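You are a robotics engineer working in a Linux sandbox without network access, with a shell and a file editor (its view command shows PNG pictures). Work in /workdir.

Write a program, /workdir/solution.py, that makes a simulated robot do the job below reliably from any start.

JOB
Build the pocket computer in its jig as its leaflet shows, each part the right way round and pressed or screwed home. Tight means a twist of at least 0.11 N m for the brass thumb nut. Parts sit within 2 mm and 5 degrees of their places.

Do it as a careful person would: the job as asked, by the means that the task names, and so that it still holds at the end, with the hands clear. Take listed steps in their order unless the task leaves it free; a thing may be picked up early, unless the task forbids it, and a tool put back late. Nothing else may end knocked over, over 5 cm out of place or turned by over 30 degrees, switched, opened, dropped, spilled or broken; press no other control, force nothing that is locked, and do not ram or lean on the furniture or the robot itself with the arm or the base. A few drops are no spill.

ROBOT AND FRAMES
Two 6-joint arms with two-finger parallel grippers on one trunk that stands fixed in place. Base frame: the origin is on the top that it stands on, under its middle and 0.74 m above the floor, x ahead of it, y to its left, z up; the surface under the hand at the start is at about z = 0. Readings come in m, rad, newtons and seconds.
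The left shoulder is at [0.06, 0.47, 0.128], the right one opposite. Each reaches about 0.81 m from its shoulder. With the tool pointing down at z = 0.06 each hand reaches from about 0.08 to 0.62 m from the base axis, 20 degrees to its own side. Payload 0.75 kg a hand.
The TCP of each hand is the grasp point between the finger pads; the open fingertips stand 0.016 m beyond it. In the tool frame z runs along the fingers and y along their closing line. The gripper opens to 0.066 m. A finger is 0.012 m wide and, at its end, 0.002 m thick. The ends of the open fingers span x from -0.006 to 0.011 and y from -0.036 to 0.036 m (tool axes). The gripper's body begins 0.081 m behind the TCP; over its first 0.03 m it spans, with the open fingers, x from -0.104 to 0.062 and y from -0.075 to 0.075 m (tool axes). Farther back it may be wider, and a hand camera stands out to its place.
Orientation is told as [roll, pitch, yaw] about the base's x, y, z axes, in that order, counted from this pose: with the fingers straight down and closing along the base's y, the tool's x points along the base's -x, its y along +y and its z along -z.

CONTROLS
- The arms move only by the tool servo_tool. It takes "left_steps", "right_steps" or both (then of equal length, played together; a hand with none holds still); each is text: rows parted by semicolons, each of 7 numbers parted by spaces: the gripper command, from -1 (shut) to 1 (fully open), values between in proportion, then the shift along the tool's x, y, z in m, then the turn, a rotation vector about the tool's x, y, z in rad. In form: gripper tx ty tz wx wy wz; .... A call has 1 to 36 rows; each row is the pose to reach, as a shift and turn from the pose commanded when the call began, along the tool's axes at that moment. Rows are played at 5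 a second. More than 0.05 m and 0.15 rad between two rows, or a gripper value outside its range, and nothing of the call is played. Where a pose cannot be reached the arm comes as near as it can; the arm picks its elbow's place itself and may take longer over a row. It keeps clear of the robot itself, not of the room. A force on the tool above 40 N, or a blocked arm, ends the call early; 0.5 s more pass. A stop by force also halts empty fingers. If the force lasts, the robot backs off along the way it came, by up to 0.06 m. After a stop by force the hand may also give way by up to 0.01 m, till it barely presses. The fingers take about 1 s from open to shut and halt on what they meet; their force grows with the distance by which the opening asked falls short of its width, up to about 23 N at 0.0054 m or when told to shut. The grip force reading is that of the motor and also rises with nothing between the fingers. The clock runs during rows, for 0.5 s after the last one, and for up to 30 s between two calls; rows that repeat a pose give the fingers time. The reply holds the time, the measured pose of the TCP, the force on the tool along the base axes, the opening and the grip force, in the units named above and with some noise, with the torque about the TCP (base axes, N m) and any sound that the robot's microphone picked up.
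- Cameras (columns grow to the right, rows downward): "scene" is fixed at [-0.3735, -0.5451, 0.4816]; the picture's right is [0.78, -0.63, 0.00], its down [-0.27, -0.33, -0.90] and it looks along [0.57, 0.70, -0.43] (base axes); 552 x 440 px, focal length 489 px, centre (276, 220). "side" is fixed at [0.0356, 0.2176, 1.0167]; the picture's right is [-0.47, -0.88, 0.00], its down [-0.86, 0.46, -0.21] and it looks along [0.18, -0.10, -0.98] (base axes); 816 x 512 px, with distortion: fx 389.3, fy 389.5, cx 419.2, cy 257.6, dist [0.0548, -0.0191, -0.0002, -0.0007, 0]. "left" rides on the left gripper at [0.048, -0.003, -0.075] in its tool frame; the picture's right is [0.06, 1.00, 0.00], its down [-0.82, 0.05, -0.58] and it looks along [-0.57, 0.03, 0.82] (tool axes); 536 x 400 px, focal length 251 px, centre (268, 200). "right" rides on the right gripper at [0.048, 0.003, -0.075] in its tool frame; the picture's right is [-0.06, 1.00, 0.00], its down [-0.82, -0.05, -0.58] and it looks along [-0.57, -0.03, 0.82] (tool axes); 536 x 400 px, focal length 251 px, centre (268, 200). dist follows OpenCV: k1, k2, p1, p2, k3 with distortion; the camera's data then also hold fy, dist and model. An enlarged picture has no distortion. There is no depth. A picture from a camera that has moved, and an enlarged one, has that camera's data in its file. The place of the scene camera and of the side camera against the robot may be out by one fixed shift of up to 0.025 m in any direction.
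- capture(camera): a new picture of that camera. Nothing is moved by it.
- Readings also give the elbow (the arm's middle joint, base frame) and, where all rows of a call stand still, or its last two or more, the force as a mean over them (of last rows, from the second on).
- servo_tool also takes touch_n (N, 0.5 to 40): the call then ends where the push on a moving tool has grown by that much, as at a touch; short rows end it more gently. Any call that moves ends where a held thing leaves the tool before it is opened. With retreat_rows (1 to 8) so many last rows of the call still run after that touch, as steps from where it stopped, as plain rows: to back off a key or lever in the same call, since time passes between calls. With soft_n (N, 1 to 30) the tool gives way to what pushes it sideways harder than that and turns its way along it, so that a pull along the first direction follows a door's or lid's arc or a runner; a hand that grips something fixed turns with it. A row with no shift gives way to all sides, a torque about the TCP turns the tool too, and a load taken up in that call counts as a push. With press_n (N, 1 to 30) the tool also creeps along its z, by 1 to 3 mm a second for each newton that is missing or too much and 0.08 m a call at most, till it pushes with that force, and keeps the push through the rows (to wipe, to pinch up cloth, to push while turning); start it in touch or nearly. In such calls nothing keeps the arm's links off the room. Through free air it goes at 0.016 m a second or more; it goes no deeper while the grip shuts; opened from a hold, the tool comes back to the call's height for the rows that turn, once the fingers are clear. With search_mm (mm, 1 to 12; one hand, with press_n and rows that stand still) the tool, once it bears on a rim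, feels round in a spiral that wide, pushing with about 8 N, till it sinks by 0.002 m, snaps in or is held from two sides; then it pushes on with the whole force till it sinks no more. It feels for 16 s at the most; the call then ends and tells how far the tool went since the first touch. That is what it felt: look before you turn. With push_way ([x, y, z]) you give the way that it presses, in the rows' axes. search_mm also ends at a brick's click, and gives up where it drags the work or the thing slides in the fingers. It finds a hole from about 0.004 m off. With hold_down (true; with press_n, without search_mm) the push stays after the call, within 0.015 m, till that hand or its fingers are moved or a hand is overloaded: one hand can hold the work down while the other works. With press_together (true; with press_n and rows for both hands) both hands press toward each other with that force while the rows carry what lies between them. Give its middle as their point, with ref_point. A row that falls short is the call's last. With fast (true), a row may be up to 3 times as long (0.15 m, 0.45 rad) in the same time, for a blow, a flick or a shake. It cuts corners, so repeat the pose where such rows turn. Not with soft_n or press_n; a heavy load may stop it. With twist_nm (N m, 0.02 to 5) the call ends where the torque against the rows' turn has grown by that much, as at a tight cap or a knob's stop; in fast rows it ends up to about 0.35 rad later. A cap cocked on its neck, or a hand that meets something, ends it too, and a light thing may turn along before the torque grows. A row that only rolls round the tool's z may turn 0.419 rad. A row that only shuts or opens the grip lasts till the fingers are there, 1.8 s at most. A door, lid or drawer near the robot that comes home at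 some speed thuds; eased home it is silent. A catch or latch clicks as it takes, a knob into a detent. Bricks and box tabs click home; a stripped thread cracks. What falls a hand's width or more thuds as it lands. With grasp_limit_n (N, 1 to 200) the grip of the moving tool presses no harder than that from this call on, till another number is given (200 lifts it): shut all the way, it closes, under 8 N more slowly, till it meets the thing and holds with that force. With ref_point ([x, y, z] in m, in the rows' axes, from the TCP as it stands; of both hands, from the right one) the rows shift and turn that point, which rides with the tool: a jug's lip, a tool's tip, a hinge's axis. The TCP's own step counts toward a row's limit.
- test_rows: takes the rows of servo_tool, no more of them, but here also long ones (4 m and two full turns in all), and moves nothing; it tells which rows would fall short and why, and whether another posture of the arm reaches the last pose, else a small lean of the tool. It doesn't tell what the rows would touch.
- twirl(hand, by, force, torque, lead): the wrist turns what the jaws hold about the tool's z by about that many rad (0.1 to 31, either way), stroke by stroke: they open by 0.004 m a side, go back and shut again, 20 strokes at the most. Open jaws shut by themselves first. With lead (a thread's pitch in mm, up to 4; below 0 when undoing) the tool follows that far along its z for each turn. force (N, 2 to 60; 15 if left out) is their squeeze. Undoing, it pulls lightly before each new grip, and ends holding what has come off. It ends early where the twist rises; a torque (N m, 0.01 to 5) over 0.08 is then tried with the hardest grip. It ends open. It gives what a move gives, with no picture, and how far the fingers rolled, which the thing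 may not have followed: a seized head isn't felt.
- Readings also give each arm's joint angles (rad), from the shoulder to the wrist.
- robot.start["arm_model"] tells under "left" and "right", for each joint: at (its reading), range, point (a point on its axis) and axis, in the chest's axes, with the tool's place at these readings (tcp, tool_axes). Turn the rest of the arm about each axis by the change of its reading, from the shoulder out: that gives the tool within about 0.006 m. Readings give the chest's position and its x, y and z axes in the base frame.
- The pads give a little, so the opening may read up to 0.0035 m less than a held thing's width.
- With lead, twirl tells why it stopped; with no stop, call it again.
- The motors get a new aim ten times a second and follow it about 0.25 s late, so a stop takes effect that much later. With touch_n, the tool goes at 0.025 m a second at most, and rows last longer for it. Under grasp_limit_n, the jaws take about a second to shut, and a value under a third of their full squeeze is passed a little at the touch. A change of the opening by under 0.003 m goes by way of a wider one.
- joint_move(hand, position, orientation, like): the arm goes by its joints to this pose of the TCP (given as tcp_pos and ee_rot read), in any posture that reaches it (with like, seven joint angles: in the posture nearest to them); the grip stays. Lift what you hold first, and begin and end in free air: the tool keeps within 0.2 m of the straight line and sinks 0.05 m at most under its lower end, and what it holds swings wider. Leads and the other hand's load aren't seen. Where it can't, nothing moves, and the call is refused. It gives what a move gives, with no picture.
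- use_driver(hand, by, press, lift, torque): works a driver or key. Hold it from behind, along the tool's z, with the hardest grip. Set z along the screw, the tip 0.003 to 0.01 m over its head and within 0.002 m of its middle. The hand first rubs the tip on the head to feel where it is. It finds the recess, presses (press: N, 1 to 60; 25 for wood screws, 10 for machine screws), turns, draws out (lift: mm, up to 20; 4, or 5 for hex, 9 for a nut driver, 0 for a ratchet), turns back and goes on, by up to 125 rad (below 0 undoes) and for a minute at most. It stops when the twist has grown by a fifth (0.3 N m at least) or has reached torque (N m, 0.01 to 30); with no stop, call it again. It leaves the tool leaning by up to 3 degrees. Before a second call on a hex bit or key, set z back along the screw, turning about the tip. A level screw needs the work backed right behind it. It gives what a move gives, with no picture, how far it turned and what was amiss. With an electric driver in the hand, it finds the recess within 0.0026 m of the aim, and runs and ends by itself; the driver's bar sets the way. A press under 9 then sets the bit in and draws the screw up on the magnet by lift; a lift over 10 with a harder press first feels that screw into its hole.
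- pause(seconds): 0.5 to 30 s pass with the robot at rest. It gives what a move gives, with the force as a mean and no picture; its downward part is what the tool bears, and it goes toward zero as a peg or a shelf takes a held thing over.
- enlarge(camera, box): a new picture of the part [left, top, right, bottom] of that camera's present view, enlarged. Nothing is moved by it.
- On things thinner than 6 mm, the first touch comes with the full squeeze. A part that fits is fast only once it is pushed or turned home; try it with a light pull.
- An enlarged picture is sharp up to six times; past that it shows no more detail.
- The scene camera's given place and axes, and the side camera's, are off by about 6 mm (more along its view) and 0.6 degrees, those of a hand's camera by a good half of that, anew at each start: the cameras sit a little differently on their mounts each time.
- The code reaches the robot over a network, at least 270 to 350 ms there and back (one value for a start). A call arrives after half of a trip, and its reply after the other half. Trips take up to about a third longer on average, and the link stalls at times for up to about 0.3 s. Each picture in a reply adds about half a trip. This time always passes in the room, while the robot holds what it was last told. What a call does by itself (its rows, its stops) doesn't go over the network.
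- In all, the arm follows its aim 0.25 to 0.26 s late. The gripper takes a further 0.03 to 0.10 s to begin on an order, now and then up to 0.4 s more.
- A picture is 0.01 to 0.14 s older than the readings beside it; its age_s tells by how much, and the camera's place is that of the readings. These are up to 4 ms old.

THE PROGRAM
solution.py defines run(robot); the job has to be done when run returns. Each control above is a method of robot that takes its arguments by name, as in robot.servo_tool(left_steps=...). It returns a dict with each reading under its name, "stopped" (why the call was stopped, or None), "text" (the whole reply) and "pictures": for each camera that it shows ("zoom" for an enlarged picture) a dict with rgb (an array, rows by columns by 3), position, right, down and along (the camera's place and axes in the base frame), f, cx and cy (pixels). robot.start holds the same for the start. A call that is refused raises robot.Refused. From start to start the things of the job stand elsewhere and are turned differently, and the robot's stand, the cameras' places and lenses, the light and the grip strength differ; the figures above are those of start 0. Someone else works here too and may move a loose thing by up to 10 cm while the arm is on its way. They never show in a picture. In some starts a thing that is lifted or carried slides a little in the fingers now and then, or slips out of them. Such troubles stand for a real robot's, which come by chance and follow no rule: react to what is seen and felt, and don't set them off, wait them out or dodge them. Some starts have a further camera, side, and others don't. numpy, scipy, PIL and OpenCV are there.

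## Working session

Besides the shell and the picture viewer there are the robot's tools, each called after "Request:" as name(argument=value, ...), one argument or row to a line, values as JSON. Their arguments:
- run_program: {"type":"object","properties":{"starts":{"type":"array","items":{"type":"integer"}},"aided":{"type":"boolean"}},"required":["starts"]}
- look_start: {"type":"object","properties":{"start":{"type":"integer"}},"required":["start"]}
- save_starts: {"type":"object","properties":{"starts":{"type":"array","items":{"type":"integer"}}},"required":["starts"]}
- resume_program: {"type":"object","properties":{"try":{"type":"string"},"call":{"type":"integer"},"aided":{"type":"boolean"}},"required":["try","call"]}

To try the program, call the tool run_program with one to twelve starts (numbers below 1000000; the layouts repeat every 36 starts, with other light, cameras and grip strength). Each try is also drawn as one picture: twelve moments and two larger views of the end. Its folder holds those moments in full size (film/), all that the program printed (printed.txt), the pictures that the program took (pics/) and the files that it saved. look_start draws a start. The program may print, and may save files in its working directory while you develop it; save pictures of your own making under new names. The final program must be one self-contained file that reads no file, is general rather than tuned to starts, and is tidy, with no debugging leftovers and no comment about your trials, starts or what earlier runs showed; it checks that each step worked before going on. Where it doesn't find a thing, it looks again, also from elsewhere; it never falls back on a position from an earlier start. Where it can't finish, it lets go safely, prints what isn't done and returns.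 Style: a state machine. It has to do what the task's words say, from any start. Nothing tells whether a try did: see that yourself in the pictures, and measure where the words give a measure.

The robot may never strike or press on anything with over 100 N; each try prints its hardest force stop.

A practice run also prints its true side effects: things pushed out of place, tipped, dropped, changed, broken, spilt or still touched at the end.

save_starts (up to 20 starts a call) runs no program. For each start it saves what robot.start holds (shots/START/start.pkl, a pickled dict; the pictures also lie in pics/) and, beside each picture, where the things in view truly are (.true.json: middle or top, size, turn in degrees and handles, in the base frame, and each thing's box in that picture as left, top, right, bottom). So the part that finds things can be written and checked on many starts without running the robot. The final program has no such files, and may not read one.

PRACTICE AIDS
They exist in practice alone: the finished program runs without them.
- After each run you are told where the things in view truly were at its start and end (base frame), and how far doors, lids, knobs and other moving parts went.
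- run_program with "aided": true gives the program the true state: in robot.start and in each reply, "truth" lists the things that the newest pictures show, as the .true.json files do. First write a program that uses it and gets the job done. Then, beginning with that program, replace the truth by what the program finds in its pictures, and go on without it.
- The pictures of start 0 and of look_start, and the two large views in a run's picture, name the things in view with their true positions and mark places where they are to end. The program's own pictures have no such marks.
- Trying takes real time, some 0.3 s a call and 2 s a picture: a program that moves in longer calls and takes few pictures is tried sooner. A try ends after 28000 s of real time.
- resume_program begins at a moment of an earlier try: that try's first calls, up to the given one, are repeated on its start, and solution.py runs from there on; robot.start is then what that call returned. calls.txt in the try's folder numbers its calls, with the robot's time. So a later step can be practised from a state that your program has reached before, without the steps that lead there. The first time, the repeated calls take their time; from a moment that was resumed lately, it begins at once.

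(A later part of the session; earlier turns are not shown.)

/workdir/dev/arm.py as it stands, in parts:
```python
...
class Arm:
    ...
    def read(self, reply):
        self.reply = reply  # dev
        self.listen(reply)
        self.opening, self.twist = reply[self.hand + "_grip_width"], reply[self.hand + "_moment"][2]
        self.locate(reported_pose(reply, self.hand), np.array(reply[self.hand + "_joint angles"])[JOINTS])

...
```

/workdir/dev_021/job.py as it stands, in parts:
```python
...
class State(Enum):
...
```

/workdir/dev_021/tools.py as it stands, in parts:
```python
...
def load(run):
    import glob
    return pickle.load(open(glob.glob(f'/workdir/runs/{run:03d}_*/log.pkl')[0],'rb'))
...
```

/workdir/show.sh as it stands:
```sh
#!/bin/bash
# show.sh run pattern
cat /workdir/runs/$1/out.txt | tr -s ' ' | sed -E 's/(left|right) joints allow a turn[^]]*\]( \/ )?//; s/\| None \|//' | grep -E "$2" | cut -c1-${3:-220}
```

Request:
run_program(
  starts=[32,1,13,27,28,33,34,35,3,10],
  aided=true,
)

```text
start 32: the program ran to its end; ended at 1148 s after 509 calls; force stops 0; side effects: none; picture: runs/023_start32/film.png
truly, at the start (base frame, m): main board middle [0.101, -0.154, 0.005], turned -65.0 degrees; round speaker middle [0.273, -0.27, 0.006], turned 158.0 degrees; middle frame middle [0.155, 0.218, 0.012], turned -41.0 degrees; processor module middle [0.099, -0.36, 0.004], turned 122.0 degrees; copper heat sink middle [0.143, -0.035, 0.005], turned 118.0 degrees; lithium cell middle [0.462, 0.086, 0.009], turned 101.0 degrees; lithium cell middle [0.354, -0.08, 0.011], turned -171.0 degrees; brass thumb nut middle [0.216, -0.35, 0.006], turned -43.0 degrees; brass thumb nut middle [0.32, -0.223, 0.006], turned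 -48.0 degrees; screen unit middle [0.344, 0.205, 0.006], turned 96.0 degrees; keyboard unit middle [0.451, -0.263, 0.006], turned -136.0 degrees; back shell middle [0.245, 0.0, 0.023], turned -90.0 degrees; pocket computer leaflet middle [0.577, 0.052, 0.133], turned -92.0 degrees; yellow banana plug middle [0.241, -0.458, 0.006], turned -1.0 degrees; red banana plug middle [0.175, -0.438, 0.006], turned -1.0 degrees; black banana plug middle [0.305, -0.483, 0.006], turned -1.0 degrees
truly, at the end (base frame, m): main board middle [0.275, 0.0, 0.018], turned -90.0 degrees; round speaker middle [0.273, -0.27, 0.006], turned 158.0 degrees; middle frame middle [0.155, 0.218, 0.012], turned -41.0 degrees; processor module middle [0.098, -0.393, 0.004], turned 98.0 degrees; copper heat sink middle [0.143, -0.035, 0.005], turned 118.0 degrees; lithium cell middle [0.462, 0.086, 0.009], turned 101.0 degrees; lithium cell middle [0.354, -0.08, 0.011], turned -171.0 degrees; brass thumb nut middle [0.216, -0.35, 0.006], turned -43.0 degrees; brass thumb nut middle [0.32, -0.223, 0.006], turned -48.0 degrees; screen unit middle [0.344, 0.205, 0.006], turned 96.0 degrees; keyboard unit middle [0.451, -0.263, 0.006], turned -136.0 degrees; red banana plug middle [0.175, -0.438, 0.006], turned -1.0 degrees; new board middle [0.03, 0.615, 0.008], turned -86.0 degrees; yellow banana plug middle [0.241, -0.458, 0.006], turned -1.0 degrees; black banana plug middle [0.305, -0.483, 0.006], turned -1.0 degrees; scorched board middle [0.25, 0.605, 0.008], turned -97.0 degrees
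Not done: processor module, copper heat sink, round speaker, lithium cell, lithium cell, middle frame, brass thumb nut, brass thumb nut, screen unit, keyboard unit (the processor module was not found).

start 1: the program ran to its end; ended at 1160 s after 667 calls; force stops 0; side effects: none; picture: runs/023_start1/film.png
truly, at the start (base frame, m): main board middle [0.186, -0.184, 0.005], turned -106.0 degrees; round speaker middle [-0.007, -0.1, 0.006], turned 32.0 degrees; middle frame middle [0.207, 0.267, 0.012], turned -87.0 degrees; processor module middle [-0.004, -0.191, 0.004], turned 65.0 degrees; copper heat sink middle [0.272, -0.199, 0.005], turned -78.0 degrees; lithium cell middle [0.473, 0.243, 0.009], turned 81.0 degrees; lithium cell middle [0.034, 0.116, 0.009], turned -16.0 degrees; brass thumb nut middle [0.088, -0.24, 0.006], turned -28.0 degrees; brass thumb nut middle [0.255, -0.143, 0.006], turned 117.0 degrees; screen unit middle [0.373, 0.201, 0.006], turned -90.0 degrees; keyboard unit middle [0.268, -0.347, 0.006], turned -166.0 degrees; back shell middle [0.245, 0.0, 0.023], turned -90.0 degrees; pocket computer leaflet middle [0.567, -0.011, 0.133], turned -88.0 degrees; red banana plug middle [0.175, -0.438, 0.006], turned -1.0 degrees; yellow banana plug middle [0.241, -0.458, 0.006], turned -1.0 degrees; black banana plug middle [0.305, -0.483, 0.006], turned -1.0 degrees
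truly, at the end (base frame, m): main board middle [0.275, 0.0, 0.018], turned -90.0 degrees; round speaker middle [0.271, -0.03, 0.021], turned 93.0 degrees; middle frame middle [0.245, -0.001, 0.02], turned -90.0 degrees; processor module middle [0.272, 0.028, 0.019], turned -91.0 degrees; copper heat sink middle [0.272, 0.028, 0.026], turned 179.0 degrees; lithium cell middle [0.212, 0.028, 0.02], turned -90.0 degrees; lithium cell middle [0.212, -0.028, 0.021], turned -90.0 degrees; brass thumb nut middle [0.245, 0.062, 0.037], turned -148.0 degrees; brass thumb nut middle [0.245, -0.048, 0.037], turned -9.0 degrees; screen unit middle [0.281, -0.001, 0.034], turned -90.0 degrees; keyboard unit middle [0.209, -0.001, 0.034], turned -90.0 degrees; yellow banana plug middle [0.241, -0.458, 0.006], turned -1.0 degrees; red banana plug middle [0.175, -0.438, 0.006], turned -1.0 degrees; black banana plug middle [0.305, -0.483, 0.006], turned -1.0 degrees; scorched board middle [0.25, 0.605, 0.008], turned -97.0 degrees; green banana plug middle [0.274, -0.628, 0.006], turned -1.0 degrees
All parts are built in.

start 13: the program ran to its end; ended at 1175 s after 680 calls; force stops 0; side effects: none; picture: runs/023_start13/film.png
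truly, at the start (base frame, m): main board middle [0.208, -0.177, 0.005], turned -98.0 degrees; round speaker middle [0.11, -0.201, 0.006], turned -8.0 degrees; middle frame middle [0.198, 0.27, 0.012], turned -16.0 degrees; processor module middle [0.331, -0.349, 0.004], turned 152.0 degrees; copper heat sink middle [0.074, -0.283, 0.005], turned -37.0 degrees; lithium cell middle [0.418, -0.054, 0.009], turned -128.0 degrees; lithium cell middle [0.419, 0.326, 0.009], turned -73.0 degrees; brass thumb nut middle [0.184, -0.262, 0.006], turned 175.0 degrees; brass thumb nut middle [0.305, -0.126, 0.006], turned 33.0 degrees; screen unit middle [0.365, 0.201, 0.006], turned 102.0 degrees; keyboard unit middle [0.389, -0.22, 0.006], turned -103.0 degrees; back shell middle [0.245, 0.0, 0.023], turned -90.0 degrees; pocket computer leaflet middle [0.566, -0.006, 0.133], turned -88.0 degrees; yellow banana plug middle [0.241, -0.458, 0.006], turned -1.0 degrees; red banana plug middle [0.175, -0.438, 0.006], turned -1.0 degrees; black banana plug middle [0.305, -0.483, 0.006], turned -1.0 degrees
truly, at the end (base frame, m): main board middle [0.275, -0.001, 0.018], turned -90.0 degrees; round speaker middle [0.272, -0.031, 0.021], turned -100.0 degrees; middle frame middle [0.245, 0.0, 0.02], turned -90.0 degrees; processor module middle [0.272, 0.027, 0.019], turned -90.0 degrees; copper heat sink middle [0.272, 0.027, 0.026], turned -180.0 degrees; lithium cell middle [0.212, 0.028, 0.02], turned -90.0 degrees; lithium cell middle [0.212, -0.028, 0.021], turned -90.0 degrees; brass thumb nut middle [0.245, -0.048, 0.037], turned 46.0 degrees; brass thumb nut middle [0.245, 0.062, 0.037], turned -99.0 degrees; screen unit middle [0.282, 0.0, 0.034], turned -90.0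 degrees; keyboard unit middle [0.209, 0.0, 0.034], turned -90.0 degrees; yellow banana plug middle [0.241, -0.458, 0.006], turned -1.0 degrees; red banana plug middle [0.175, -0.438, 0.006], turned -1.0 degrees; black banana plug middle [0.305, -0.483, 0.006], turned -1.0 degrees; scorched board middle [0.25, 0.605, 0.008], turned -97.0 degrees; green banana plug middle [0.274, -0.628, 0.006], turned -1.0 degrees
All parts are built in.

start 27: the program ran to its end; ended at 1213 s after 685 calls; force stops 0; side effects: none; picture: runs/023_start27/film.png
truly, at the start (base frame, m): main board middle [0.355, -0.184, 0.005], turned 87.0 degrees; round speaker middle [0.207, -0.365, 0.006], turned 65.0 degrees; middle frame middle [0.224, 0.235, 0.012], turned -132.0 degrees; processor module middle [0.082, -0.173, 0.004], turned 43.0 degrees; copper heat sink middle [0.185, -0.253, 0.005], turned -71.0 degrees; lithium cell middle [0.274, -0.161, 0.009], turned 122.0 degrees; lithium cell middle [0.413, -0.088, 0.009], turned 0.0 degrees; brass thumb nut middle [0.183, -0.194, 0.006], turned 6.0 degrees; brass thumb nut middle [0.124, -0.054, 0.006], turned -33.0 degrees; screen unit middle [0.41, 0.274, 0.006], turned 48.0 degrees; keyboard unit middle [0.371, -0.342, 0.006], turned -78.0 degrees; back shell middle [0.245, 0.0, 0.023], turned -90.0 degrees; pocket computer leaflet middle [0.573, -0.059, 0.133], turned -89.0 degrees; red banana plug middle [0.175, -0.438, 0.006], turned -1.0 degrees; yellow banana plug middle [0.241, -0.458, 0.006], turned -1.0 degrees; black banana plug middle [0.305, -0.483, 0.006], turned -1.0 degrees
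truly, at the end (base frame, m): main board middle [0.274, -0.001, 0.018], turned -90.0 degrees; round speaker middle [0.271, -0.031, 0.021], turned 66.0 degrees; middle frame middle [0.245, 0.0, 0.02], turned -90.0 degrees; processor module middle [0.271, 0.027, 0.019], turned -90.0 degrees; copper heat sink middle [0.271, 0.027, 0.026], turned -180.0 degrees; lithium cell middle [0.212, 0.028, 0.02], turned -90.0 degrees; lithium cell middle [0.212, -0.028, 0.02], turned -90.0 degrees; brass thumb nut middle [0.245, 0.062, 0.037], turned -114.0 degrees; brass thumb nut middle [0.245, -0.048, 0.037], turned -153.0 degrees; screen unit middle [0.281, 0.0, 0.034], turned -90.0 degrees; keyboard unit middle [0.209, 0.0, 0.034], turned -90.0 degrees; yellow banana plug middle [0.241, -0.458, 0.006], turned -1.0 degrees; red banana plug middle [0.175, -0.438, 0.006], turned -1.0 degrees; black banana plug middle [0.305, -0.483, 0.006], turned -1.0 degrees; scorched board middle [0.25, 0.605, 0.008], turned -97.0 degrees; green banana plug middle [0.274, -0.628, 0.006], turned -1.0 degrees
All parts are built in.

start 28: the program ran to its end; ended at 1403 s after 786 calls; force stops 0; side effects: none; picture: runs/023_start28/film.png
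truly, at the start (base frame, m): main board middle [0.191, -0.226, 0.005], turned -13.0 degrees; round speaker middle [0.227, -0.054, 0.006], turned 44.0 degrees; middle frame middle [0.037, 0.176, 0.012], turned 57.0 degrees; processor module middle [0.354, -0.257, 0.004], turned -53.0 degrees; copper heat sink middle [0.096, 0.019, 0.005], turned 117.0 degrees; lithium cell middle [0.278, 0.208, 0.011], turned -177.0 degrees; lithium cell middle [0.213, 0.367, 0.009], turned -2.0 degrees; brass thumb nut middle [0.201, -0.135, 0.006], turned -138.0 degrees; brass thumb nut middle [0.299, -0.202, 0.006], turned -154.0 degrees; screen unit middle [0.394, 0.321, 0.006], turned -99.0 degrees; keyboard unit middle [0.345, -0.088, 0.006], turned -96.0 degrees; back shell middle [0.245, 0.1, 0.023], turned -90.0 degrees; pocket computer leaflet middle [0.578, 0.156, 0.133], turned -87.0 degrees; yellow banana plug middle [0.241, -0.358, 0.006], turned -1.0 degrees; black banana plug middle [0.305, -0.383, 0.006], turned -1.0 degrees; red banana plug middle [0.175, -0.338, 0.006], turned -1.0 degrees
truly, at the end (base frame, m): main board middle [0.268, 0.088, 0.019], turned -97.0 degrees; round speaker middle [0.261, 0.059, 0.023], turned -61.0 degrees; middle frame middle [0.237, 0.09, 0.022], turned -96.0 degrees; processor module middle [0.268, 0.116, 0.02], turned -96.0 degrees; copper heat sink middle [0.268, 0.116, 0.027], turned 84.0 degrees; lithium cell middle [0.208, 0.122, 0.022], turned -96.0 degrees; lithium cell middle [0.202, 0.067, 0.023], turned -96.0 degrees; brass thumb nut middle [0.245, 0.153, 0.038], turned 33.0 degrees; brass thumb nut middle [0.232, 0.044, 0.04], turned 15.0 degrees; screen unit middle [0.394, 0.321, 0.006], turned -99.0 degrees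; keyboard unit middle [0.345, -0.088, 0.006], turned -96.0 degrees; yellow banana plug middle [0.241, -0.358, 0.006], turned -1.0 degrees; black banana plug middle [0.305, -0.383, 0.006], turned -1.0 degrees; red banana plug middle [0.175, -0.338, 0.006], turned -1.0 degrees; green banana plug middle [0.274, -0.528, 0.006], turned -1.0 degrees; blue banana plug middle [0.208, -0.538, 0.006], turned -1.0 degrees
Not done: brass thumb nut, screen unit, keyboard unit (the work does not look as it should).

start 33: the program ran to its end; ended at 1439 s after 766 calls; force stops 0; side effects: none; picture: runs/023_start33/film.png
truly, at the start (base frame, m): main board middle [0.182, -0.193, 0.005], turned -15.0 degrees; round speaker middle [0.186, -0.321, 0.006], turned 32.0 degrees; middle frame middle [0.188, 0.286, 0.012], turned -47.0 degrees; processor module middle [0.046, -0.267, 0.004], turned 71.0 degrees; copper heat sink middle [0.356, -0.191, 0.005], turned -115.0 degrees; lithium cell middle [0.264, 0.15, 0.009], turned 32.0 degrees; lithium cell middle [0.404, 0.093, 0.009], turned -59.0 degrees; brass thumb nut middle [0.326, -0.132, 0.006], turned 46.0 degrees; brass thumb nut middle [0.333, -0.05, 0.006], turned 99.0 degrees; screen unit middle [0.368, 0.238, 0.006], turned -80.0 degrees; keyboard unit middle [0.304, -0.341, 0.006], turned 37.0 degrees; back shell middle [0.245, 0.0, 0.023], turned -90.0 degrees; black banana plug middle [0.305, -0.483, 0.006], turned -1.0 degrees; pocket computer leaflet middle [0.579, -0.025, 0.133], turned -91.0 degrees; yellow banana plug middle [0.241, -0.458, 0.006], turned -1.0 degrees; red banana plug middle [0.175, -0.438, 0.006], turned -1.0 degrees
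truly, at the end (base frame, m): main board middle [0.274, 0.0, 0.018], turned -90.0 degrees; round speaker middle [0.271, -0.03, 0.021], turned -57.0 degrees; middle frame middle [0.244, 0.0, 0.02], turned -90.0 degrees; processor module middle [0.271, 0.028, 0.019], turned -90.0 degrees; copper heat sink middle [0.271, 0.028, 0.026], turned 90.0 degrees; lithium cell middle [0.212, 0.028, 0.021], turned -90.0 degrees; lithium cell middle [0.212, -0.028, 0.02], turned -90.0 degrees; brass thumb nut middle [0.245, 0.062, 0.037], turned -73.0 degrees; brass thumb nut middle [0.245, -0.048, 0.037], turned -104.0 degrees; screen unit middle [0.28, 0.0, 0.034], turned -90.0 degrees; keyboard unit middle [0.208, 0.0, 0.034], turned -90.0 degrees; yellow banana plug middle [0.241, -0.458, 0.006], turned -1.0 degrees; red banana plug middle [0.175, -0.438, 0.006], turned -1.0 degrees; black banana plug middle [0.305, -0.483, 0.006], turned -1.0 degrees; scorched board middle [0.25, 0.605, 0.008], turned -97.0 degrees; green banana plug middle [0.274, -0.628, 0.006], turned -1.0 degrees
All parts are built in.

start 34: the program ran to its end; ended at 1598 s after 872 calls; force stops 0; side effects: none; picture: runs/023_start34/film.png
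truly, at the start (base frame, m): main board middle [0.129, -0.078, 0.005], turned -80.0 degrees; round speaker middle [0.21, -0.292, 0.006], turned -173.0 degrees; middle frame middle [0.124, 0.272, 0.012], turned 48.0 degrees; processor module middle [0.114, -0.234, 0.004], turned -43.0 degrees; copper heat sink middle [0.34, -0.077, 0.005], turned -47.0 degrees; lithium cell middle [0.491, 0.309, 0.009], turned 149.0 degrees; lithium cell middle [0.222, -0.161, 0.009], turned -19.0 degrees; brass thumb nut middle [0.241, -0.106, 0.006], turned -167.0 degrees; brass thumb nut middle [0.052, -0.127, 0.006], turned -92.0 degrees; screen unit middle [0.376, 0.264, 0.006], turned -88.0 degrees; keyboard unit middle [0.386, -0.205, 0.006], turned -107.0 degrees; pocket computer leaflet middle [0.549, 0.045, 0.133], turned -89.0 degrees; back shell middle [0.245, 0.05, 0.023], turned -90.0 degrees; black banana plug middle [0.305, -0.433, 0.006], turned -1.0 degrees; yellow banana plug middle [0.241, -0.408, 0.006], turned -1.0 degrees; red banana plug middle [0.175, -0.388, 0.006], turned -1.0 degrees
truly, at the end (base frame, m): main board middle [0.274, 0.051, 0.018], turned -90.0 degrees; round speaker middle [0.271, 0.021, 0.021], turned 95.0 degrees; middle frame middle [0.244, 0.05, 0.02], turned -90.0 degrees; processor module middle [0.272, 0.079, 0.019], turned -91.0 degrees; copper heat sink middle [0.272, 0.079, 0.026], turned 180.0 degrees; lithium cell middle [0.212, 0.079, 0.021], turned -90.0 degrees; lithium cell middle [0.212, 0.023, 0.02], turned -90.0 degrees; brass thumb nut middle [0.245, 0.113, 0.037], turned 85.0 degrees; brass thumb nut middle [0.245, 0.003, 0.037], turned 127.0 degrees; screen unit middle [0.28, 0.05, 0.034], turned -90.0 degrees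; keyboard unit middle [0.208, 0.05, 0.034], turned -90.0 degrees; yellow banana plug middle [0.241, -0.408, 0.006], turned -1.0 degrees; black banana plug middle [0.305, -0.433, 0.006], turned -1.0 degrees; red banana plug middle [0.175, -0.388, 0.006], turned -1.0 degrees; green banana plug middle [0.274, -0.578, 0.006], turned -1.0 degrees; blue banana plug middle [0.208, -0.588, 0.006], turned -1.0 degrees
All parts are built in.

start 35: the program ran to its end; ended at 1450 s after 805 calls; force stops 0; side effects: none; picture: runs/023_start35/film.png
truly, at the start (base frame, m): main board middle [-0.008, -0.27, 0.005], turned 180.0 degrees; round speaker middle [0.25, -0.401, 0.006], turned -152.0 degrees; middle frame middle [0.144, 0.291, 0.012], turned 113.0 degrees; processor module middle [0.422, 0.055, 0.004], turned -85.0 degrees; copper heat sink middle [0.217, -0.17, 0.005], turned 23.0 degrees; lithium cell middle [0.485, 0.286, 0.009], turned -12.0 degrees; lithium cell middle [0.347, -0.135, 0.009], turned 137.0 degrees; brass thumb nut middle [0.135, -0.134, 0.006], turned -43.0 degrees; brass thumb nut middle [0.121, -0.039, 0.006], turned 170.0 degrees; screen unit middle [0.357, 0.183, 0.006], turned 176.0 degrees; keyboard unit middle [0.36, -0.267, 0.006], turned 159.0 degrees; back shell middle [0.245, 0.0, 0.023], turned -90.0 degrees; pocket computer leaflet middle [0.574, -0.005, 0.133], turned -87.0 degrees; yellow banana plug middle [0.241, -0.458, 0.006], turned -1.0 degrees; red banana plug middle [0.175, -0.438, 0.006], turned -1.0 degrees; black banana plug middle [0.305, -0.483, 0.006], turned -1.0 degrees
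truly, at the end (base frame, m): main board middle [0.275, 0.0, 0.018], turned -90.0 degrees; round speaker middle [0.271, -0.03, 0.021], turned 121.0 degrees; middle frame middle [0.245, -0.001, 0.02], turned -90.0 degrees; processor module middle [0.271, 0.028, 0.019], turned -90.0 degrees; copper heat sink middle [0.271, 0.028, 0.026], turned -90.0 degrees; lithium cell middle [0.212, 0.028, 0.02], turned -90.0 degrees; lithium cell middle [0.212, -0.028, 0.02], turned -89.0 degrees; brass thumb nut middle [0.245, -0.048, 0.037], turned 153.0 degrees; brass thumb nut middle [0.245, 0.062, 0.037], turned 49.0 degrees; screen unit middle [0.281, -0.001, 0.034], turned -90.0 degrees; keyboard unit middle [0.208, -0.001, 0.034], turned -90.0 degrees; yellow banana plug middle [0.241, -0.458, 0.006], turned -1.0 degrees; red banana plug middle [0.175, -0.438, 0.006], turned -1.0 degrees; black banana plug middle [0.305, -0.483, 0.006], turned -1.0 degrees; scorched board middle [0.25, 0.605, 0.008], turned -97.0 degrees; green banana plug middle [0.274, -0.628, 0.006], turned -1.0 degrees
All parts are built in.

start 3: the program ran to its end; ended at 1425 s after 803 calls; force stops 0; side effects: none; picture: runs/023_start3/film.png
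truly, at the start (base frame, m): main board middle [0.131, -0.161, 0.005], turned -19.0 degrees; round speaker middle [0.236, -0.187, 0.006], turned 71.0 degrees; middle frame middle [0.229, 0.319, 0.012], turned 7.0 degrees; processor module middle [0.227, -0.255, 0.004], turned 98.0 degrees; copper heat sink middle [0.427, 0.017, 0.005], turned -149.0 degrees; lithium cell middle [0.152, -0.04, 0.009], turned -33.0 degrees; lithium cell middle [0.354, 0.183, 0.011], turned -19.0 degrees; brass thumb nut middle [0.155, 0.015, 0.006], turned -68.0 degrees; brass thumb nut middle [0.141, -0.3, 0.006], turned 130.0 degrees; screen unit middle [0.404, 0.386, 0.006], turned 87.0 degrees; keyboard unit middle [0.355, -0.108, 0.006], turned -68.0 degrees; pocket computer leaflet middle [0.56, 0.154, 0.133], turned -90.0 degrees; back shell middle [0.245, 0.1, 0.023], turned -90.0 degrees; red banana plug middle [0.175, -0.338, 0.006], turned -1.0 degrees; yellow banana plug middle [0.241, -0.358, 0.006], turned -1.0 degrees; black banana plug middle [0.305, -0.383, 0.006], turned -1.0 degrees
truly, at the end (base frame, m): main board middle [0.275, 0.1, 0.018], turned -90.0 degrees; round speaker middle [0.271, 0.07, 0.021], turned -19.0 degrees; middle frame middle [0.244, 0.1, 0.02], turned -90.0 degrees; processor module middle [0.272, 0.128, 0.019], turned -90.0 degrees; copper heat sink middle [0.272, 0.128, 0.026], turned -90.0 degrees; lithium cell middle [0.212, 0.072, 0.021], turned -90.0 degrees; lithium cell middle [0.212, 0.128, 0.021], turned -90.0 degrees; brass thumb nut middle [0.245, 0.052, 0.037], turned 111.0 degrees; brass thumb nut middle [0.245, 0.162, 0.037], turned -78.0 degrees; screen unit middle [0.28, 0.1, 0.034], turned -90.0 degrees; keyboard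 unit middle [0.208, 0.1, 0.034], turned -90.0 degrees; yellow banana plug middle [0.241, -0.358, 0.006], turned -1.0 degrees; black banana plug middle [0.305, -0.383, 0.006], turned -1.0 degrees; red banana plug middle [0.175, -0.338, 0.006], turned -1.0 degrees; green banana plug middle [0.274, -0.528, 0.006], turned -1.0 degrees; blue banana plug middle [0.208, -0.538, 0.006], turned -1.0 degrees
All parts are built in.

start 10: the program ran to its end; ended at 1115 s after 627 calls; force stops 0; side effects: none; picture: runs/023_start10/film.png
truly, at the start (base frame, m): main board middle [0.263, -0.191, 0.005], turned 169.0 degrees; round speaker middle [0.11, -0.222, 0.006], turned 12.0 degrees; middle frame middle [0.195, 0.252, 0.012], turned 61.0 degrees; processor module middle [0.212, -0.36, 0.004], turned -173.0 degrees; copper heat sink middle [0.308, -0.398, 0.005], turned -5.0 degrees; lithium cell middle [0.395, 0.084, 0.011], turned 26.0 degrees; lithium cell middle [0.118, 0.073, 0.009], turned -20.0 degrees; brass thumb nut middle [0.304, -0.263, 0.006], turned 169.0 degrees; brass thumb nut middle [0.234, -0.402, 0.006], turned -105.0 degrees; screen unit middle [0.5, 0.257, 0.006], turned -92.0 degrees; keyboard unit middle [0.406, -0.225, 0.006], turned -77.0 degrees; back shell middle [0.245, 0.0, 0.023], turned -90.0 degrees; black banana plug middle [0.305, -0.483, 0.006], turned -1.0 degrees; yellow banana plug middle [0.241, -0.458, 0.006], turned -1.0 degrees; red banana plug middle [0.175, -0.438, 0.006], turned -1.0 degrees; pocket computer leaflet middle [0.581, -0.077, 0.133], turned -88.0 degrees
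truly, at the end (base frame, m): main board middle [0.275, 0.0, 0.018], turned -90.0 degrees; round speaker middle [0.273, -0.03, 0.021], turned -78.0 degrees; middle frame middle [0.245, 0.001, 0.02], turned -90.0 degrees; processor module middle [0.272, 0.028, 0.019], turned -90.0 degrees; copper heat sink middle [0.272, 0.028, 0.026], turned -180.0 degrees; lithium cell middle [0.212, -0.028, 0.021], turned -90.0 degrees; lithium cell middle [0.212, 0.028, 0.02], turned -90.0 degrees; brass thumb nut middle [0.245, 0.062, 0.037], turned 42.0 degrees; brass thumb nut middle [0.245, -0.048, 0.037], turned 128.0 degrees; screen unit middle [0.281, 0.001, 0.034], turned -90.0 degrees; keyboard unit middle [0.209, 0.001, 0.034], turned -90.0 degrees; yellow banana plug middle [0.241, -0.458, 0.006], turned -1.0 degrees; red banana plug middle [0.175, -0.438, 0.006], turned -1.0 degrees; black banana plug middle [0.305, -0.483, 0.006], turned -1.0 degrees; scorched board middle [0.25, 0.605, 0.008], turned -97.0 degrees; green banana plug middle [0.274, -0.628, 0.006], turned -1.0 degrees
All parts are built in.
```

```bash
cd /workdir; for r in runs/023_*; do echo "== $(basename $r)"; ./show.sh $(basename $r) 'SETBACK|pop|crack|Trace|Error' 170 | head -12; done
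```

```text
== 023_start1
== 023_start10
== 023_start13
== 023_start27
#446 SETBACK the brass thumb nut is not where it was 
#613 SETBACK the screen unit is not where it was 
== 023_start28
#58 SETBACK the main board is not where it was 
#276 SETBACK stopped in row 7 (left hand): the held thing left the tool; the commanded pose is now the measured one 
#725 SETBACK the fingers cannot be set round the nut 
#733 SETBACK the work does not look as it should 
#741 SETBACK the work does not look as it should 
#749 SETBACK the work does not look as it should 
#757 SETBACK the work does not look as it should 
#765 SETBACK the work does not look as it should 
#773 SETBACK the work does not look as it should 
#781 SETBACK the work does not look as it should 
== 023_start3
== 023_start32
#58 SETBACK the main board is not where it was 
#175 SETBACK the fingers did not close on the processor module 
#233 SETBACK the processor module was not found 
#262 SETBACK the processor module was not found 
#316 SETBACK the processor module was not found 
#369 SETBACK the processor module was not found 
#398 SETBACK the processor module was not found 
#452 SETBACK the processor module was not found 
#505 SETBACK the processor module was not found 
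== 023_start33
#682 SETBACK stopped in row 10 (left hand): the held thing left the tool; the commanded pose is now the measured one 
#732 SETBACK stopped in row 17 (right hand): the held thing left the tool; the commanded pose is now the measured one 
== 023_start34
#149 SETBACK stopped in row 7 (right hand): the held thing left the tool; the commanded pose is now the measured one 
#282 SETBACK the lithium cell is not where it was 
#697 SETBACK the fingers cannot be set round the nut 
== 023_start35
#57 SETBACK the main board is not where it was 
#127 SETBACK stopped in row 4 (left hand): the held thing left the tool; the commanded pose is now the measured one 
#752 SETBACK stopped in row 22 (right hand): the held thing left the tool; the commanded pose is now the measured one 
#771 SETBACK stopped in row 7 (right hand): the held thing left the tool; the commanded pose is now the measured one 
```

```bash
cd /workdir && for r in runs/023_*; do echo -n "$(basename $r): "; grep -E "stroke|State.SCREW|plan (left|right)" $r/out.txt | awk '/plan/{h=substr($3,1,1)} /SCREW/{printf " | %s ",h} /stroke stopped/{ w=""; for(i=1;i<=NF;i++) if($i ~ /^w[0-9]/) w=$i; t=($0 ~ /torque/)?"T":"S"; printf "%s%s(%s,%s) ", ($4=="True")?"H":"l", t,$5,w; next} /stroke/{printf "%s ", ($3=="True")?"H":"l"}'; echo; done; ./show.sh 023_start28 '.' 200 | awk '/State.SCREW/{n++} n==2' | head -130
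```

```text
023_start1:  | l l l l l l l l HT(-1.33,w12.8) HT(-1.97,w13.0)  | r l l l l l l l HT(-2.32,w13.2) HT(-2.29,w12.8) 
023_start10:  | l l l l l l l l HT(-1.55,w13.0) HT(-2.24,w13.0)  | r l l l l l l l HT(-1.47,w13.2) HT(-2.30,w13.0) 
023_start13:  | l l l l l l l l HT(1.77,w13.0) HT(0.23,w13.0)  | r l l l l l l l HT(-1.70,w13.0) HT(-2.39,w13.0) 
023_start27:  | l l l l l l l l HT(-1.81,w13.4) HT(-2.62,w13.0)  | r l l l l l l l HT(-1.44,w12.9) HT(-1.20,w12.7) 
023_start28:  | l l l l l l l l HT(-1.34,w13.0) HT(-1.24,w12.7)  | l l l l l l l l HT(-2.02,w13.0) HS(-0.28,w0.0) HS(-0.99,w0.0) 
023_start3:  | l l l l l l l l HT(-0.83,w13.0) HT(-2.30,w13.0)  | l l l l l l l l HT(-1.97,w13.0) HT(-2.60,w13.0) 
023_start32: 
023_start33:  | l l l l l l l l H HT(-1.04,w13.0) HS(0.15,w0.0) HS(-0.10,w0.0) HS(0.21,w0.0) HT(-0.97,w13.0)  | r l l l l l l l HS(-0.56,w0.0) H H HT(-2.00,w13.2) HT(-2.01,w13.2) 
023_start34:  | l l l l l l l l H HT(-1.20,w13.4) HS(-1.20,w0.0) HT(-2.13,w13.2)  | l l l l l l l l HS(-0.65,w0.0)  | l l l l l l l l H HT(1.78,w13.2) HT(-2.09,w13.2) 
023_start35:  | l l l l l l l l HS(-1.39,w0.0) HT(-2.49,w12.7) HT(-2.39,w12.7)  | r l l l l l l l HT(-0.33,w13.0) HT(-2.57,w13.0) 
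#617 STATE State.SCREW brass thumb nut 
#619 jig [0.00 s0.69 n459 l0.00 v0.00 f0.0] [-0.02 -0.24 -0.08 0.01 -0.14 0.08] o248
#619 hover miss [ -0.24 -0.98 -37.98 0.01 -0.14 -0.06] 
#621 jig [0.00 s0.69 n441 l0.00 v0.00 f0.0] [ 0.05 0.13 0.06 0.01 -0.04 -0.04] o249
#621 hover miss [-0.91 0.01 -4.08 -0.01 0.2 -0.1 ] 
#623 jig [0.00 s0.68 n453 l0.00 v0.00 f0.0] [ 0.13 0.05 -0.01 0.03 0. 0.04] o250
#623 hover miss [-0.24 -0.47 -1.67 0.01 0.23 0.28] 
#625 straddle [ 0.55 3.65 17.38] 
#626 straddle [-0.71 1.29 -1.32] 
#628 jig [0.00 s0.57 n359 l0.00 v0.00 f0.0] [-0.18 -0.22 -0.16 -0.03 0.02 0.02] o251
#628 straddle [-0.62 1.34 -1.22] 
#629 straddle [ 0.5 -0.65 -1.07] 
#631 stroke False F[ 1. -2. 0.] Mz 0.1 w13.5 
#633 straddle [ 0.82 -0.51 -2.14] 
#635 jig [0.00 s0.59 n361 l0.00 v0.00 f0.0] [-0.02 -0.04 0.25 -0.01 0.02 0.01] o252
#635 straddle [ 0.07 0.48 -2.03] 
#636 straddle [ 0.1 0.31 -0.34] 
#638 stroke False F[-2. 3. -0.] Mz 0.15 w13.5 
#640 straddle [ 0.61 -0.01 0.17] 
#642 jig [0.00 s0.59 n354 l0.00 v0.00 f0.0] [ 0.07 0.03 -0. -0. -0.01 0.03] o253
#642 straddle [0.38 0.34 0.55] 
#644 stroke False F[-1. 2. 0.] Mz 0.12 w13.8 
#646 straddle [ 0.88 -0.38 0.19] 
#648 jig [0.00 s0.60 n361 l0.00 v0.00 f0.0] [ 0.09 -0.24 -0.03 -0.02 -0.02 0.03] o254
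#648 straddle [-0.24 1.01 0.61] 
#649 straddle [ 0.43 -0.84 0.11] 
#650 straddle [ 0.43 -1.16 0.02] 
#651 straddle [-0.08 0.46 0.06] 
#653 stroke False F[ 1. -4. 0.] Mz 0.15 w13.5 
#655 straddle [ 0.78 -1. -0.16] 
#657 jig [0.00 s0.56 n368 l0.00 v0.00 f0.0] [-0.35 0.06 -0.05 -0. 0.02 -0.02] o255
#657 straddle [ 0.27 -0.37 0.06] 
#659 stroke False F[-0. -1. 0.] Mz 0.15 w13.5 
#661 straddle [ 0.23 -0.16 -0.42] 
#663 jig [0.00 s0.56 n363 l0.00 v0.00 f0.0] [ 0.42 0.17 0.17 0.01 0.01 -0.03] o256
#663 straddle [-0.78 0.79 -0.09] 
#664 straddle [ 0.17 -0.48 -0.17] 
#666 stroke False F[ 1. -3. -0.] Mz 0.12 w13.5 
#668 straddle [ 0.93 -1.95 -1.18] 
#669 straddle [ 0. 0.12 -0.96] 
#671 jig [0.00 s0.59 n362 l0.00 v0.00 f0.0] [-0.22 -0.07 -0.29 -0. -0. -0.01] o257
#671 straddle [-0.65 1.66 -0.54] 
#672 straddle [-0.57 0.97 -0.05] 
#673 straddle [-0.27 0.34 0.06] 
#675 stroke False F[-1. 3. 0.] Mz 0.08 w13.5 
#677 straddle [ 0.66 -1.19 0.02] 
#679 jig [0.00 s0.57 n360 l0.00 v0.00 f0.0] [-0.44 0.04 0.33 0.01 0.01 0.04] o258
#679 straddle [-0.03 -3.82 0.27] 
#680 straddle [ 0.3 -1.38 -0.09] 
#681 straddle [ 0.21 -0.14 -0.8 ] 
#683 stroke stopped True -2.02 F[-1. 1. -0.] Mz -0.12 w13.0 stopped in row 6 (left hand): the torque grew by the amount asked; the commanded pose is now the measured one 
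#684 truth [('humb nut', [0.244, 0.163, 0.038], [0.032, 0.043], 40.0, 0), ('humb nut', [0.244, 0.053, 0.038], [0.033, 0.044], 29.0, 0)] 
#685 through F[-1. 3. -0.] Mz 0.2 w13.5 
#686 truth [('humb nut', [0.244, 0.163, 0.038], [0.032, 0.043], 40.0, 0), ('humb nut', [0.244, 0.053, 0.039], [0.033, 0.044], 23.0, 0)] 
#690 straddle [4.58 4.88 6.41] 
#692 straddle [-0.85 -0.84 11.14] 
#693 straddle [-0.34 0.08 0.75] 
#695 jig [0.00 s0.59 n361 l0.00 v0.00 f0.0] [ 0.17 -0.16 -0.27 0.01 -0.03 0.02] o259
#695 straddle [ 0.36 -3.48 1.02] 
#696 straddle [ 0.65 -0.61 0.95] 
#698 stroke stopped True -0.28 F[-0. -1. -0.] Mz -0.09 w0.0 stopped in row 19 (left hand): the held thing left the tool; the commanded pose is now the measured one 
#702 straddle [10.78 -7.37 15.09] 
#703 straddle [-0.74 -1.72 11.45] 
#704 straddle [ 0.25 -1.5 -0.34] 
#706 jig [0.00 s0.31 n370 l0.00 v0.00 f0.0] [-0.35 -0.29 -0.71 -0.14 0.01 -0.07] o260
#706 straddle [-1.23 -1.61 -0.13] 
#707 straddle [ 1.11 -1.61 0.31] 
#708 straddle [ 0.08 -2.03 0.45] 
#709 straddle [ 0.08 -0.59 -0.81] 
#711 stroke stopped True -0.99 F[-1. 4. -1.] Mz -0.06 w0.0 stopped in row 13 (left hand): the held thing left the tool; the commanded pose is now the measured one 
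#715 straddle [ 4.97 0.76 11.05] 
#716 straddle [ 1.05 -0.28 10.92] 
#717 straddle [ 1.83 -1.82 10.34] 
#718 straddle [ 1.85 -2.04 10.35] 
#719 straddle [ 1.95 -1.91 10.34] 
#720 straddle [ 1.95 -2.04 10.35] 
#721 straddle [ 1.96 -2.19 10.27] 
#722 straddle [ 2. -2.14 10.31] 
#723 straddle [ 2. -2.14 10.31] 
#724 straddle [ 1.88 -2.13 10.3 ] 
#725 SETBACK the fingers cannot be set round the nut 
#725 STATE State.RECOVER brass thumb nut 
#725 truth [('humb nut', [0.245, 0.155, 0.038], [0.032, 0.043], 33.0, 1), ('humb nut', [0.232, 0.046, 0.04], [0.034, 0.046], 15.0, 1)] 
#729 STATE State.FIND brass thumb nut 
#731 discover brass thumb nut [0.88 s0.83 n24 l0.93 v1.00 f1.0] [234.86 42.16 35.44] o261
#731 STATE State.PLAN brass thumb nut 
#731 plan left 0 0.41 False [234.86 42.16 35.44] [247.07 51.1 31.9 ] 
#733 jig [0.00 s0.16 n659 l0.00 v0.00 f0.0] [ 1.01 -1.9 1.44 -0.3 -0.18 -0.15] o262
#733 SETBACK the work does not look as it should 
#733 STATE State.RECOVER brass thumb nut 
#733 truth [('humb nut', [0.245, 0.153, 0.038], [0.032, 0.043], 33.0, 1), ('humb nut', [0.232, 0.044, 0.04], [0.035, 0.046], 15.0, 1)] 
#737 STATE State.FIND brass thumb nut 
#739 discover brass thumb nut [0.93 s0.93 n28 l0.94 v1.00 f1.0] [233.78 42.06 40.57] o263
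#739 STATE State.PLAN brass thumb nut 
#739 plan left 0 0.00 False [233.78 42.06 40.57] [247.07 51.1 31.9 ] 
#741 jig [0.00 s0.15 n673 l0.00 v0.00 f0.0] [ 0.68 -1.76 1.75 -0.28 -0.15 -0.14] o264
#741 SETBACK the work does not look as it should 
#741 STATE State.RECOVER brass thumb nut 
#741 truth [('humb nut', [0.245, 0.153, 0.038], [0.032, 0.043], 33.0, 1), ('humb nut', [0.232, 0.044, 0.04], [0.035, 0.046], 15.0, 1)] 
#745 STATE State.FIND brass thumb nut 
#747 discover brass thumb nut [0.93 s0.90 n29 l0.97 v1.00 f1.0] [235.14 41.95 35.56] o265
#747 STATE State.PLAN brass thumb nut 
#747 plan left 0 0.18 False [235.14 41.95 35.56] [247.07 51.1 31.9 ] 
#749 jig [0.00 s0.14 n698 l0.00 v0.00 f0.0] [ 0.36 -1.09 0.06 -0.18 0.03 -0.02] o266
#749 SETBACK the work does not look as it should 
#749 STATE State.RECOVER brass thumb nut 
#749 truth [('humb nut', [0.245, 0.153, 0.038], [0.032, 0.043], 33.0, 1), ('humb nut', [0.232, 0.044, 0.04], [0.035, 0.046], 15.0, 1)] 
#753 STATE State.FIND brass thumb nut 
#755 discover brass thumb nut [0.94 s0.93 n27 l0.95 v1.00 f1.0] [235.95 42.24 34.92] o267
#755 STATE State.PLAN brass thumb nut 
#755 plan left 0 0.32 False [235.95 42.24 34.92] [247.07 51.1 31.9 ] 
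#757 jig [0.00 s0.16 n645 l0.00 v0.00 f0.0] [ 2.57 -0.64 -0.29 -0.14 -0.26 -0.11] o268
#757 SETBACK the work does not look as it should 
#757 STATE State.RECOVER brass thumb nut 
#757 truth [('humb nut', [0.245, 0.153, 0.038], [0.032, 0.043], 33.0, 1), ('humb nut', [0.232, 0.044, 0.04], [0.035, 0.046], 15.0, 1)] 
#761 STATE State.FIND brass thumb nut 
#763 discover brass thumb nut [0.95 s0.96 n25 l0.94 v1.00 f1.0] [234.03 42.3 40.32] o269
#763 STATE State.PLAN brass thumb nut 
#763 plan left 0 0.00 False [234.03 42.3 40.32] [247.07 51.1 31.9 ] 
#765 jig [0.00 s0.15 n689 l0.00 v0.00 f0.0] [ 0.03 -0.31 0.15 -0.05 0.03 -0.01] o270
#765 SETBACK the work does not look as it should 
#765 STATE State.RECOVER brass thumb nut 
#765 truth [('humb nut', [0.245, 0.153, 0.038], [0.032, 0.043], 33.0, 1), ('humb nut', [0.232, 0.044, 0.04], [0.035, 0.046], 15.0, 1)] 
#769 STATE State.FIND brass thumb nut 
#771 discover brass thumb nut [0.94 s0.93 n28 l0.96 v1.00 f1.0] [235.37 42.58 35.07] o271
#771 STATE State.PLAN brass thumb nut 
#771 plan left 0 0.66 False [235.37 42.58 35.07] [247.07 51.1 31.9 ] 
#773 jig [0.00 s0.19 n576 l0.00 v0.00 f0.0] [ 2.27 -2.35 -2.99 -0.53 -0.57 -0.36] o272
#773 SETBACK the work does not look as it should 
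#773 STATE State.RECOVER brass thumb nut 
```

```bash
cd /workdir && cat > dev/e4.py <<'E'
import pickle,sys,glob,numpy as np,re
for d in sorted(glob.glob('/workdir/runs/'+sys.argv[1])):
    L=pickle.load(open(d+'/log.pkl','rb')); ev=[]; out=open(d+'/out.txt').read()
    marks=[int(m) for m in re.findall(r'#(\d+) STATE State.SCREW',out)]
    if not marks: continue
    print('==',d.split('/')[-1]); line=''; last=None; gf=0
    for i,c in enumerate(L):
        if i<marks[0]: continue
        a=c[1] if isinstance(c[1],dict) else {}; r=c[2]; h='left' if 'left' in str(a) else 'right'
        if i in marks: print(line); line=' '; last=None
        if c[0]=='servo_tool' and h+'_steps' in a and h+'_grip_width' in r:
            row=[float(x) for x in a[h+'_steps'].split(';')[-1].split()]
            if row[0]==-1 and abs(row[6])>.3:
                p=np.array(r[h+'_tcp_pos']); tag='H' if 'twist_nm' in a else 'f' if row[6]<.5 else 'l'
                q0=L[i-1][2].get(h+'_joint angles') or L[i-2][2][h+'_joint angles']
                line+=f" {tag}{'!' if 'torque' in (r['stopped'] or '') else 'X' if r['stopped'] else ''}{np.degrees(abs(r[h+'_joint angles'][6]-q0[6])):.0f}"+(f"/g{r[h+'_grasp_force']:.0f}/M{r[h+'_moment'][2]}" if tag!='l' else ''); last=p
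        T=r.get('truth')
        if T and last is not None and c[0]=='capture':
            T=T.get('things',T) if isinstance(T,dict) else T
            n=[t for t in T if 'nut' in t['name'] and np.hypot(*(np.array(t['centre'][:2])-last[:2]))<.03]
            if n: line+=f" [{n[0]['yaw']:.0f}]"; last=None
    print(line)
E
python dev/e4.py '023_*'
```

```text
== 023_start1
Traceback (most recent call last):
  File "/workdir/dev/e4.py", line 15, in <module>
    q0=L[i-1][2].get(h+'_joint angles') or L[i-2][2][h+'_joint angles']
                                           ~~~~~~~~~^^^^^^^^^^^^^^^^^^^
KeyError: 'right_joint angles'
```

```bash
cd /workdir && sed -i "s/q0=L\[i-1\].*/q0=next(L[k][2][h+'_joint angles'] for k in range(i-1,0,-1) if h+'_joint angles' in L[k][2])/" dev/e4.py && python dev/e4.py '023_*'
```

```text
== 023_start1

  l309 [-60] l309 [-15] l308 [36] l309 [88] l309 [140] l308 [-148] l309 [-100] H!78/g33/M-0.22 [-145] f23/g33/M0.23 [-147] H!41/g33/M-0.08 [-148] f23/g33/M0.21 [-148] l97 [27]
  l308 [71] l308 [118] l309 [169] l309 [-139] l309 [-86] l309 [-23] l309 [25] H!21/g33/M-0.06 [2] f23/g33/M0.2 [-5] H!23/g33/M-0.18 [-7] f23/g33/M0.3 [-10] f34/g33/M-0.08
== 023_start10

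  l309 [116] l308 [161] l308 [-154] l308 [-104] l309 [-53] l309 [0] l308 [85] H!66/g33/M-0.17 [46] f23/g33/M0.27 [42] H!26/g33/M-0.14 [42] f23/g33/M0.21 [41] l136 [162]
  l309 [-147] l309 [-96] l309 [-21] l309 [30] l309 [81] l309 [136] l309 [-156] H!70/g33/M-0.14 [132] f24/g33/M0.13 [131] H!23/g34/M-0.13 [131] f23/g33/M0.27 [127]
== 023_start13

  l309 [-16] l309 [35] l308 [83] l309 [134] l309 [-154] l309 [-106] l309 [-57] H!256/g34/M-0.13 [-97] f23/g33/M0.26 [-98] H!168/g33/M-0.11 [-99] f22/g33/M0.25 [-100] l97 [83]
  l308 [126] l309 [177] l309 [-110] l308 [-58] l309 [-7] l309 [45] l308 [117] H!57/g33/M-0.13 [58] f23/g34/M0.28 [50] H!18/g33/M-0.2 [49] f23/g34/M0.25 [46] f169/g33/M0.06
== 023_start27

  l309 [-15] l308 [35] l309 [85] l309 [137] l309 [-160] l309 [-106] l309 [-56] H!51/g33/M-0.15 [-106] f23/g32/M0.11 [-107] H!4/g32/M-0.12 [-112] f23/g33/M0.17 [-114] l247 [-121]
  l308 [-65] l309 [-15] l308 [37] l309 [109] l309 [156] l309 [-154] l309 [-103] H!72/g33/M-0.2 [-147] f23/g33/M0.27 [-152] H!85/g33/M-0.08 [-153] f23/g33/M0.19 [-153] l103
== 023_start28

  l309 [179] l309 [-129] l309 [-55] l309 [-8] l309 [38] l309 [82] l310 [126] H!78/g33/M-0.13 [44] f22/g33/M0.23 [41] H!83/g33/M-0.07 [40] f23/g33/M0.16 [40] l114 [113]
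  l309 [163] l309 [-151] l309 [-105] l308 [-61] l309 [-16] l309 [28] l309 [73] H!39/g33/M-0.12 [29] f23/g33/M0.2 [23] HX138/g26/M-0.09 [21] HX98/g26/M-0.06 [15]
== 023_start3

  l309 [81] l308 [128] l309 [173] l309 [-142] l309 [-96] l309 [-48] l309 [3] H!107/g33/M-0.17 [-73] f22/g33/M0.29 [-78] H!22/g33/M-0.18 [-78] f23/g33/M0.19 [-78] l117 [-172]
  l308 [-104] l308 [-55] l309 [-15] l309 [31] l309 [77] l309 [121] l309 [165] H!42/g33/M-0.14 [121] f23/g33/M0.27 [112] H!6/g33/M-0.19 [111] f23/g34/M0.22 [110] l131 f54/g33/M0.04
== 023_start33

  l310 [27] l308 [80] l309 [131] l309 [-153] l309 [-103] l308 [-18] l308 [34] H267/g23/M0.25 [-68] H!95/g23/M-0.07 [-68] f23/g23/M0.2 [-69] HX162/g16/M-0.08 [-70] HX148/g18/M-0.09 [-72] HX166/g18/M-0.09 [-73] H!99/g23/M-0.08 [-74] f23/g22/M0.17 [-74] l188 [-79]
  l308 [-18] l309 [30] l309 [80] l308 [133] l309 [-172] l309 [-108] l309 [-62] HX123/g16/M-0.02 [-98] H268/g23/M0.1 [-101] H268/g22/M0.19 [-103] H!40/g23/M-0.05 [-104] f23/g22/M0.09 [-104] H!40/g23/M-0.07 [-104] f23/g23/M0.15 [-104] lX140 [-104] l69
== 023_start34

  l309 [169] l309 [-147] l309 [-101] l309 [-54] l309 [-2] l309 [53] l309 [123] H268/g24/M0.18 [86] H!86/g24/M-0.02 [86] f23/g24/M0.15 [86] HX86/g17/M-0.04 [88] H!34/g24/M-0.05 [87] f24/g24/M0.09 [87] l66 [157]
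  l309 [-153] l309 [-108] l308 [-61] l309 [-16] l309 [28] l309 [73] l309 [161] HX117/g18/M-0.07 [137]
  l309 [137] l309 [137] l309 [136] l309 [137] l309 [136] l309 [135] l309 [135] H268/g24/M0.09 [130] H!256/g24/M-0.07 [127] f23/g24/M0.16 [127] H!35/g24/M-0.11 [127] f23/g24/M0.08 [126]
== 023_start35

  l310 [117] l309 [161] l309 [-154] l308 [-109] l309 [-63] l309 [-20] l308 [79] HX75/g26/M-0.09 [58] H!12/g32/M-0.17 [54] f23/g33/M0.26 [50] H!17/g33/M-0.07 [49] f24/g33/M0.01 [49] l78 [-132]
  l310 [-65] l309 [-16] l309 [32] l309 [89] l309 [161] l309 [-148] l309 [-97] H!136/g33/M-0.08 [156] f23/g33/M0.19 [153] H!8/g33/M-0.07 [152] f23/g33/M0.16 [152] f114/g33/M0.04 fX163/g0/M-0.07 l131
```

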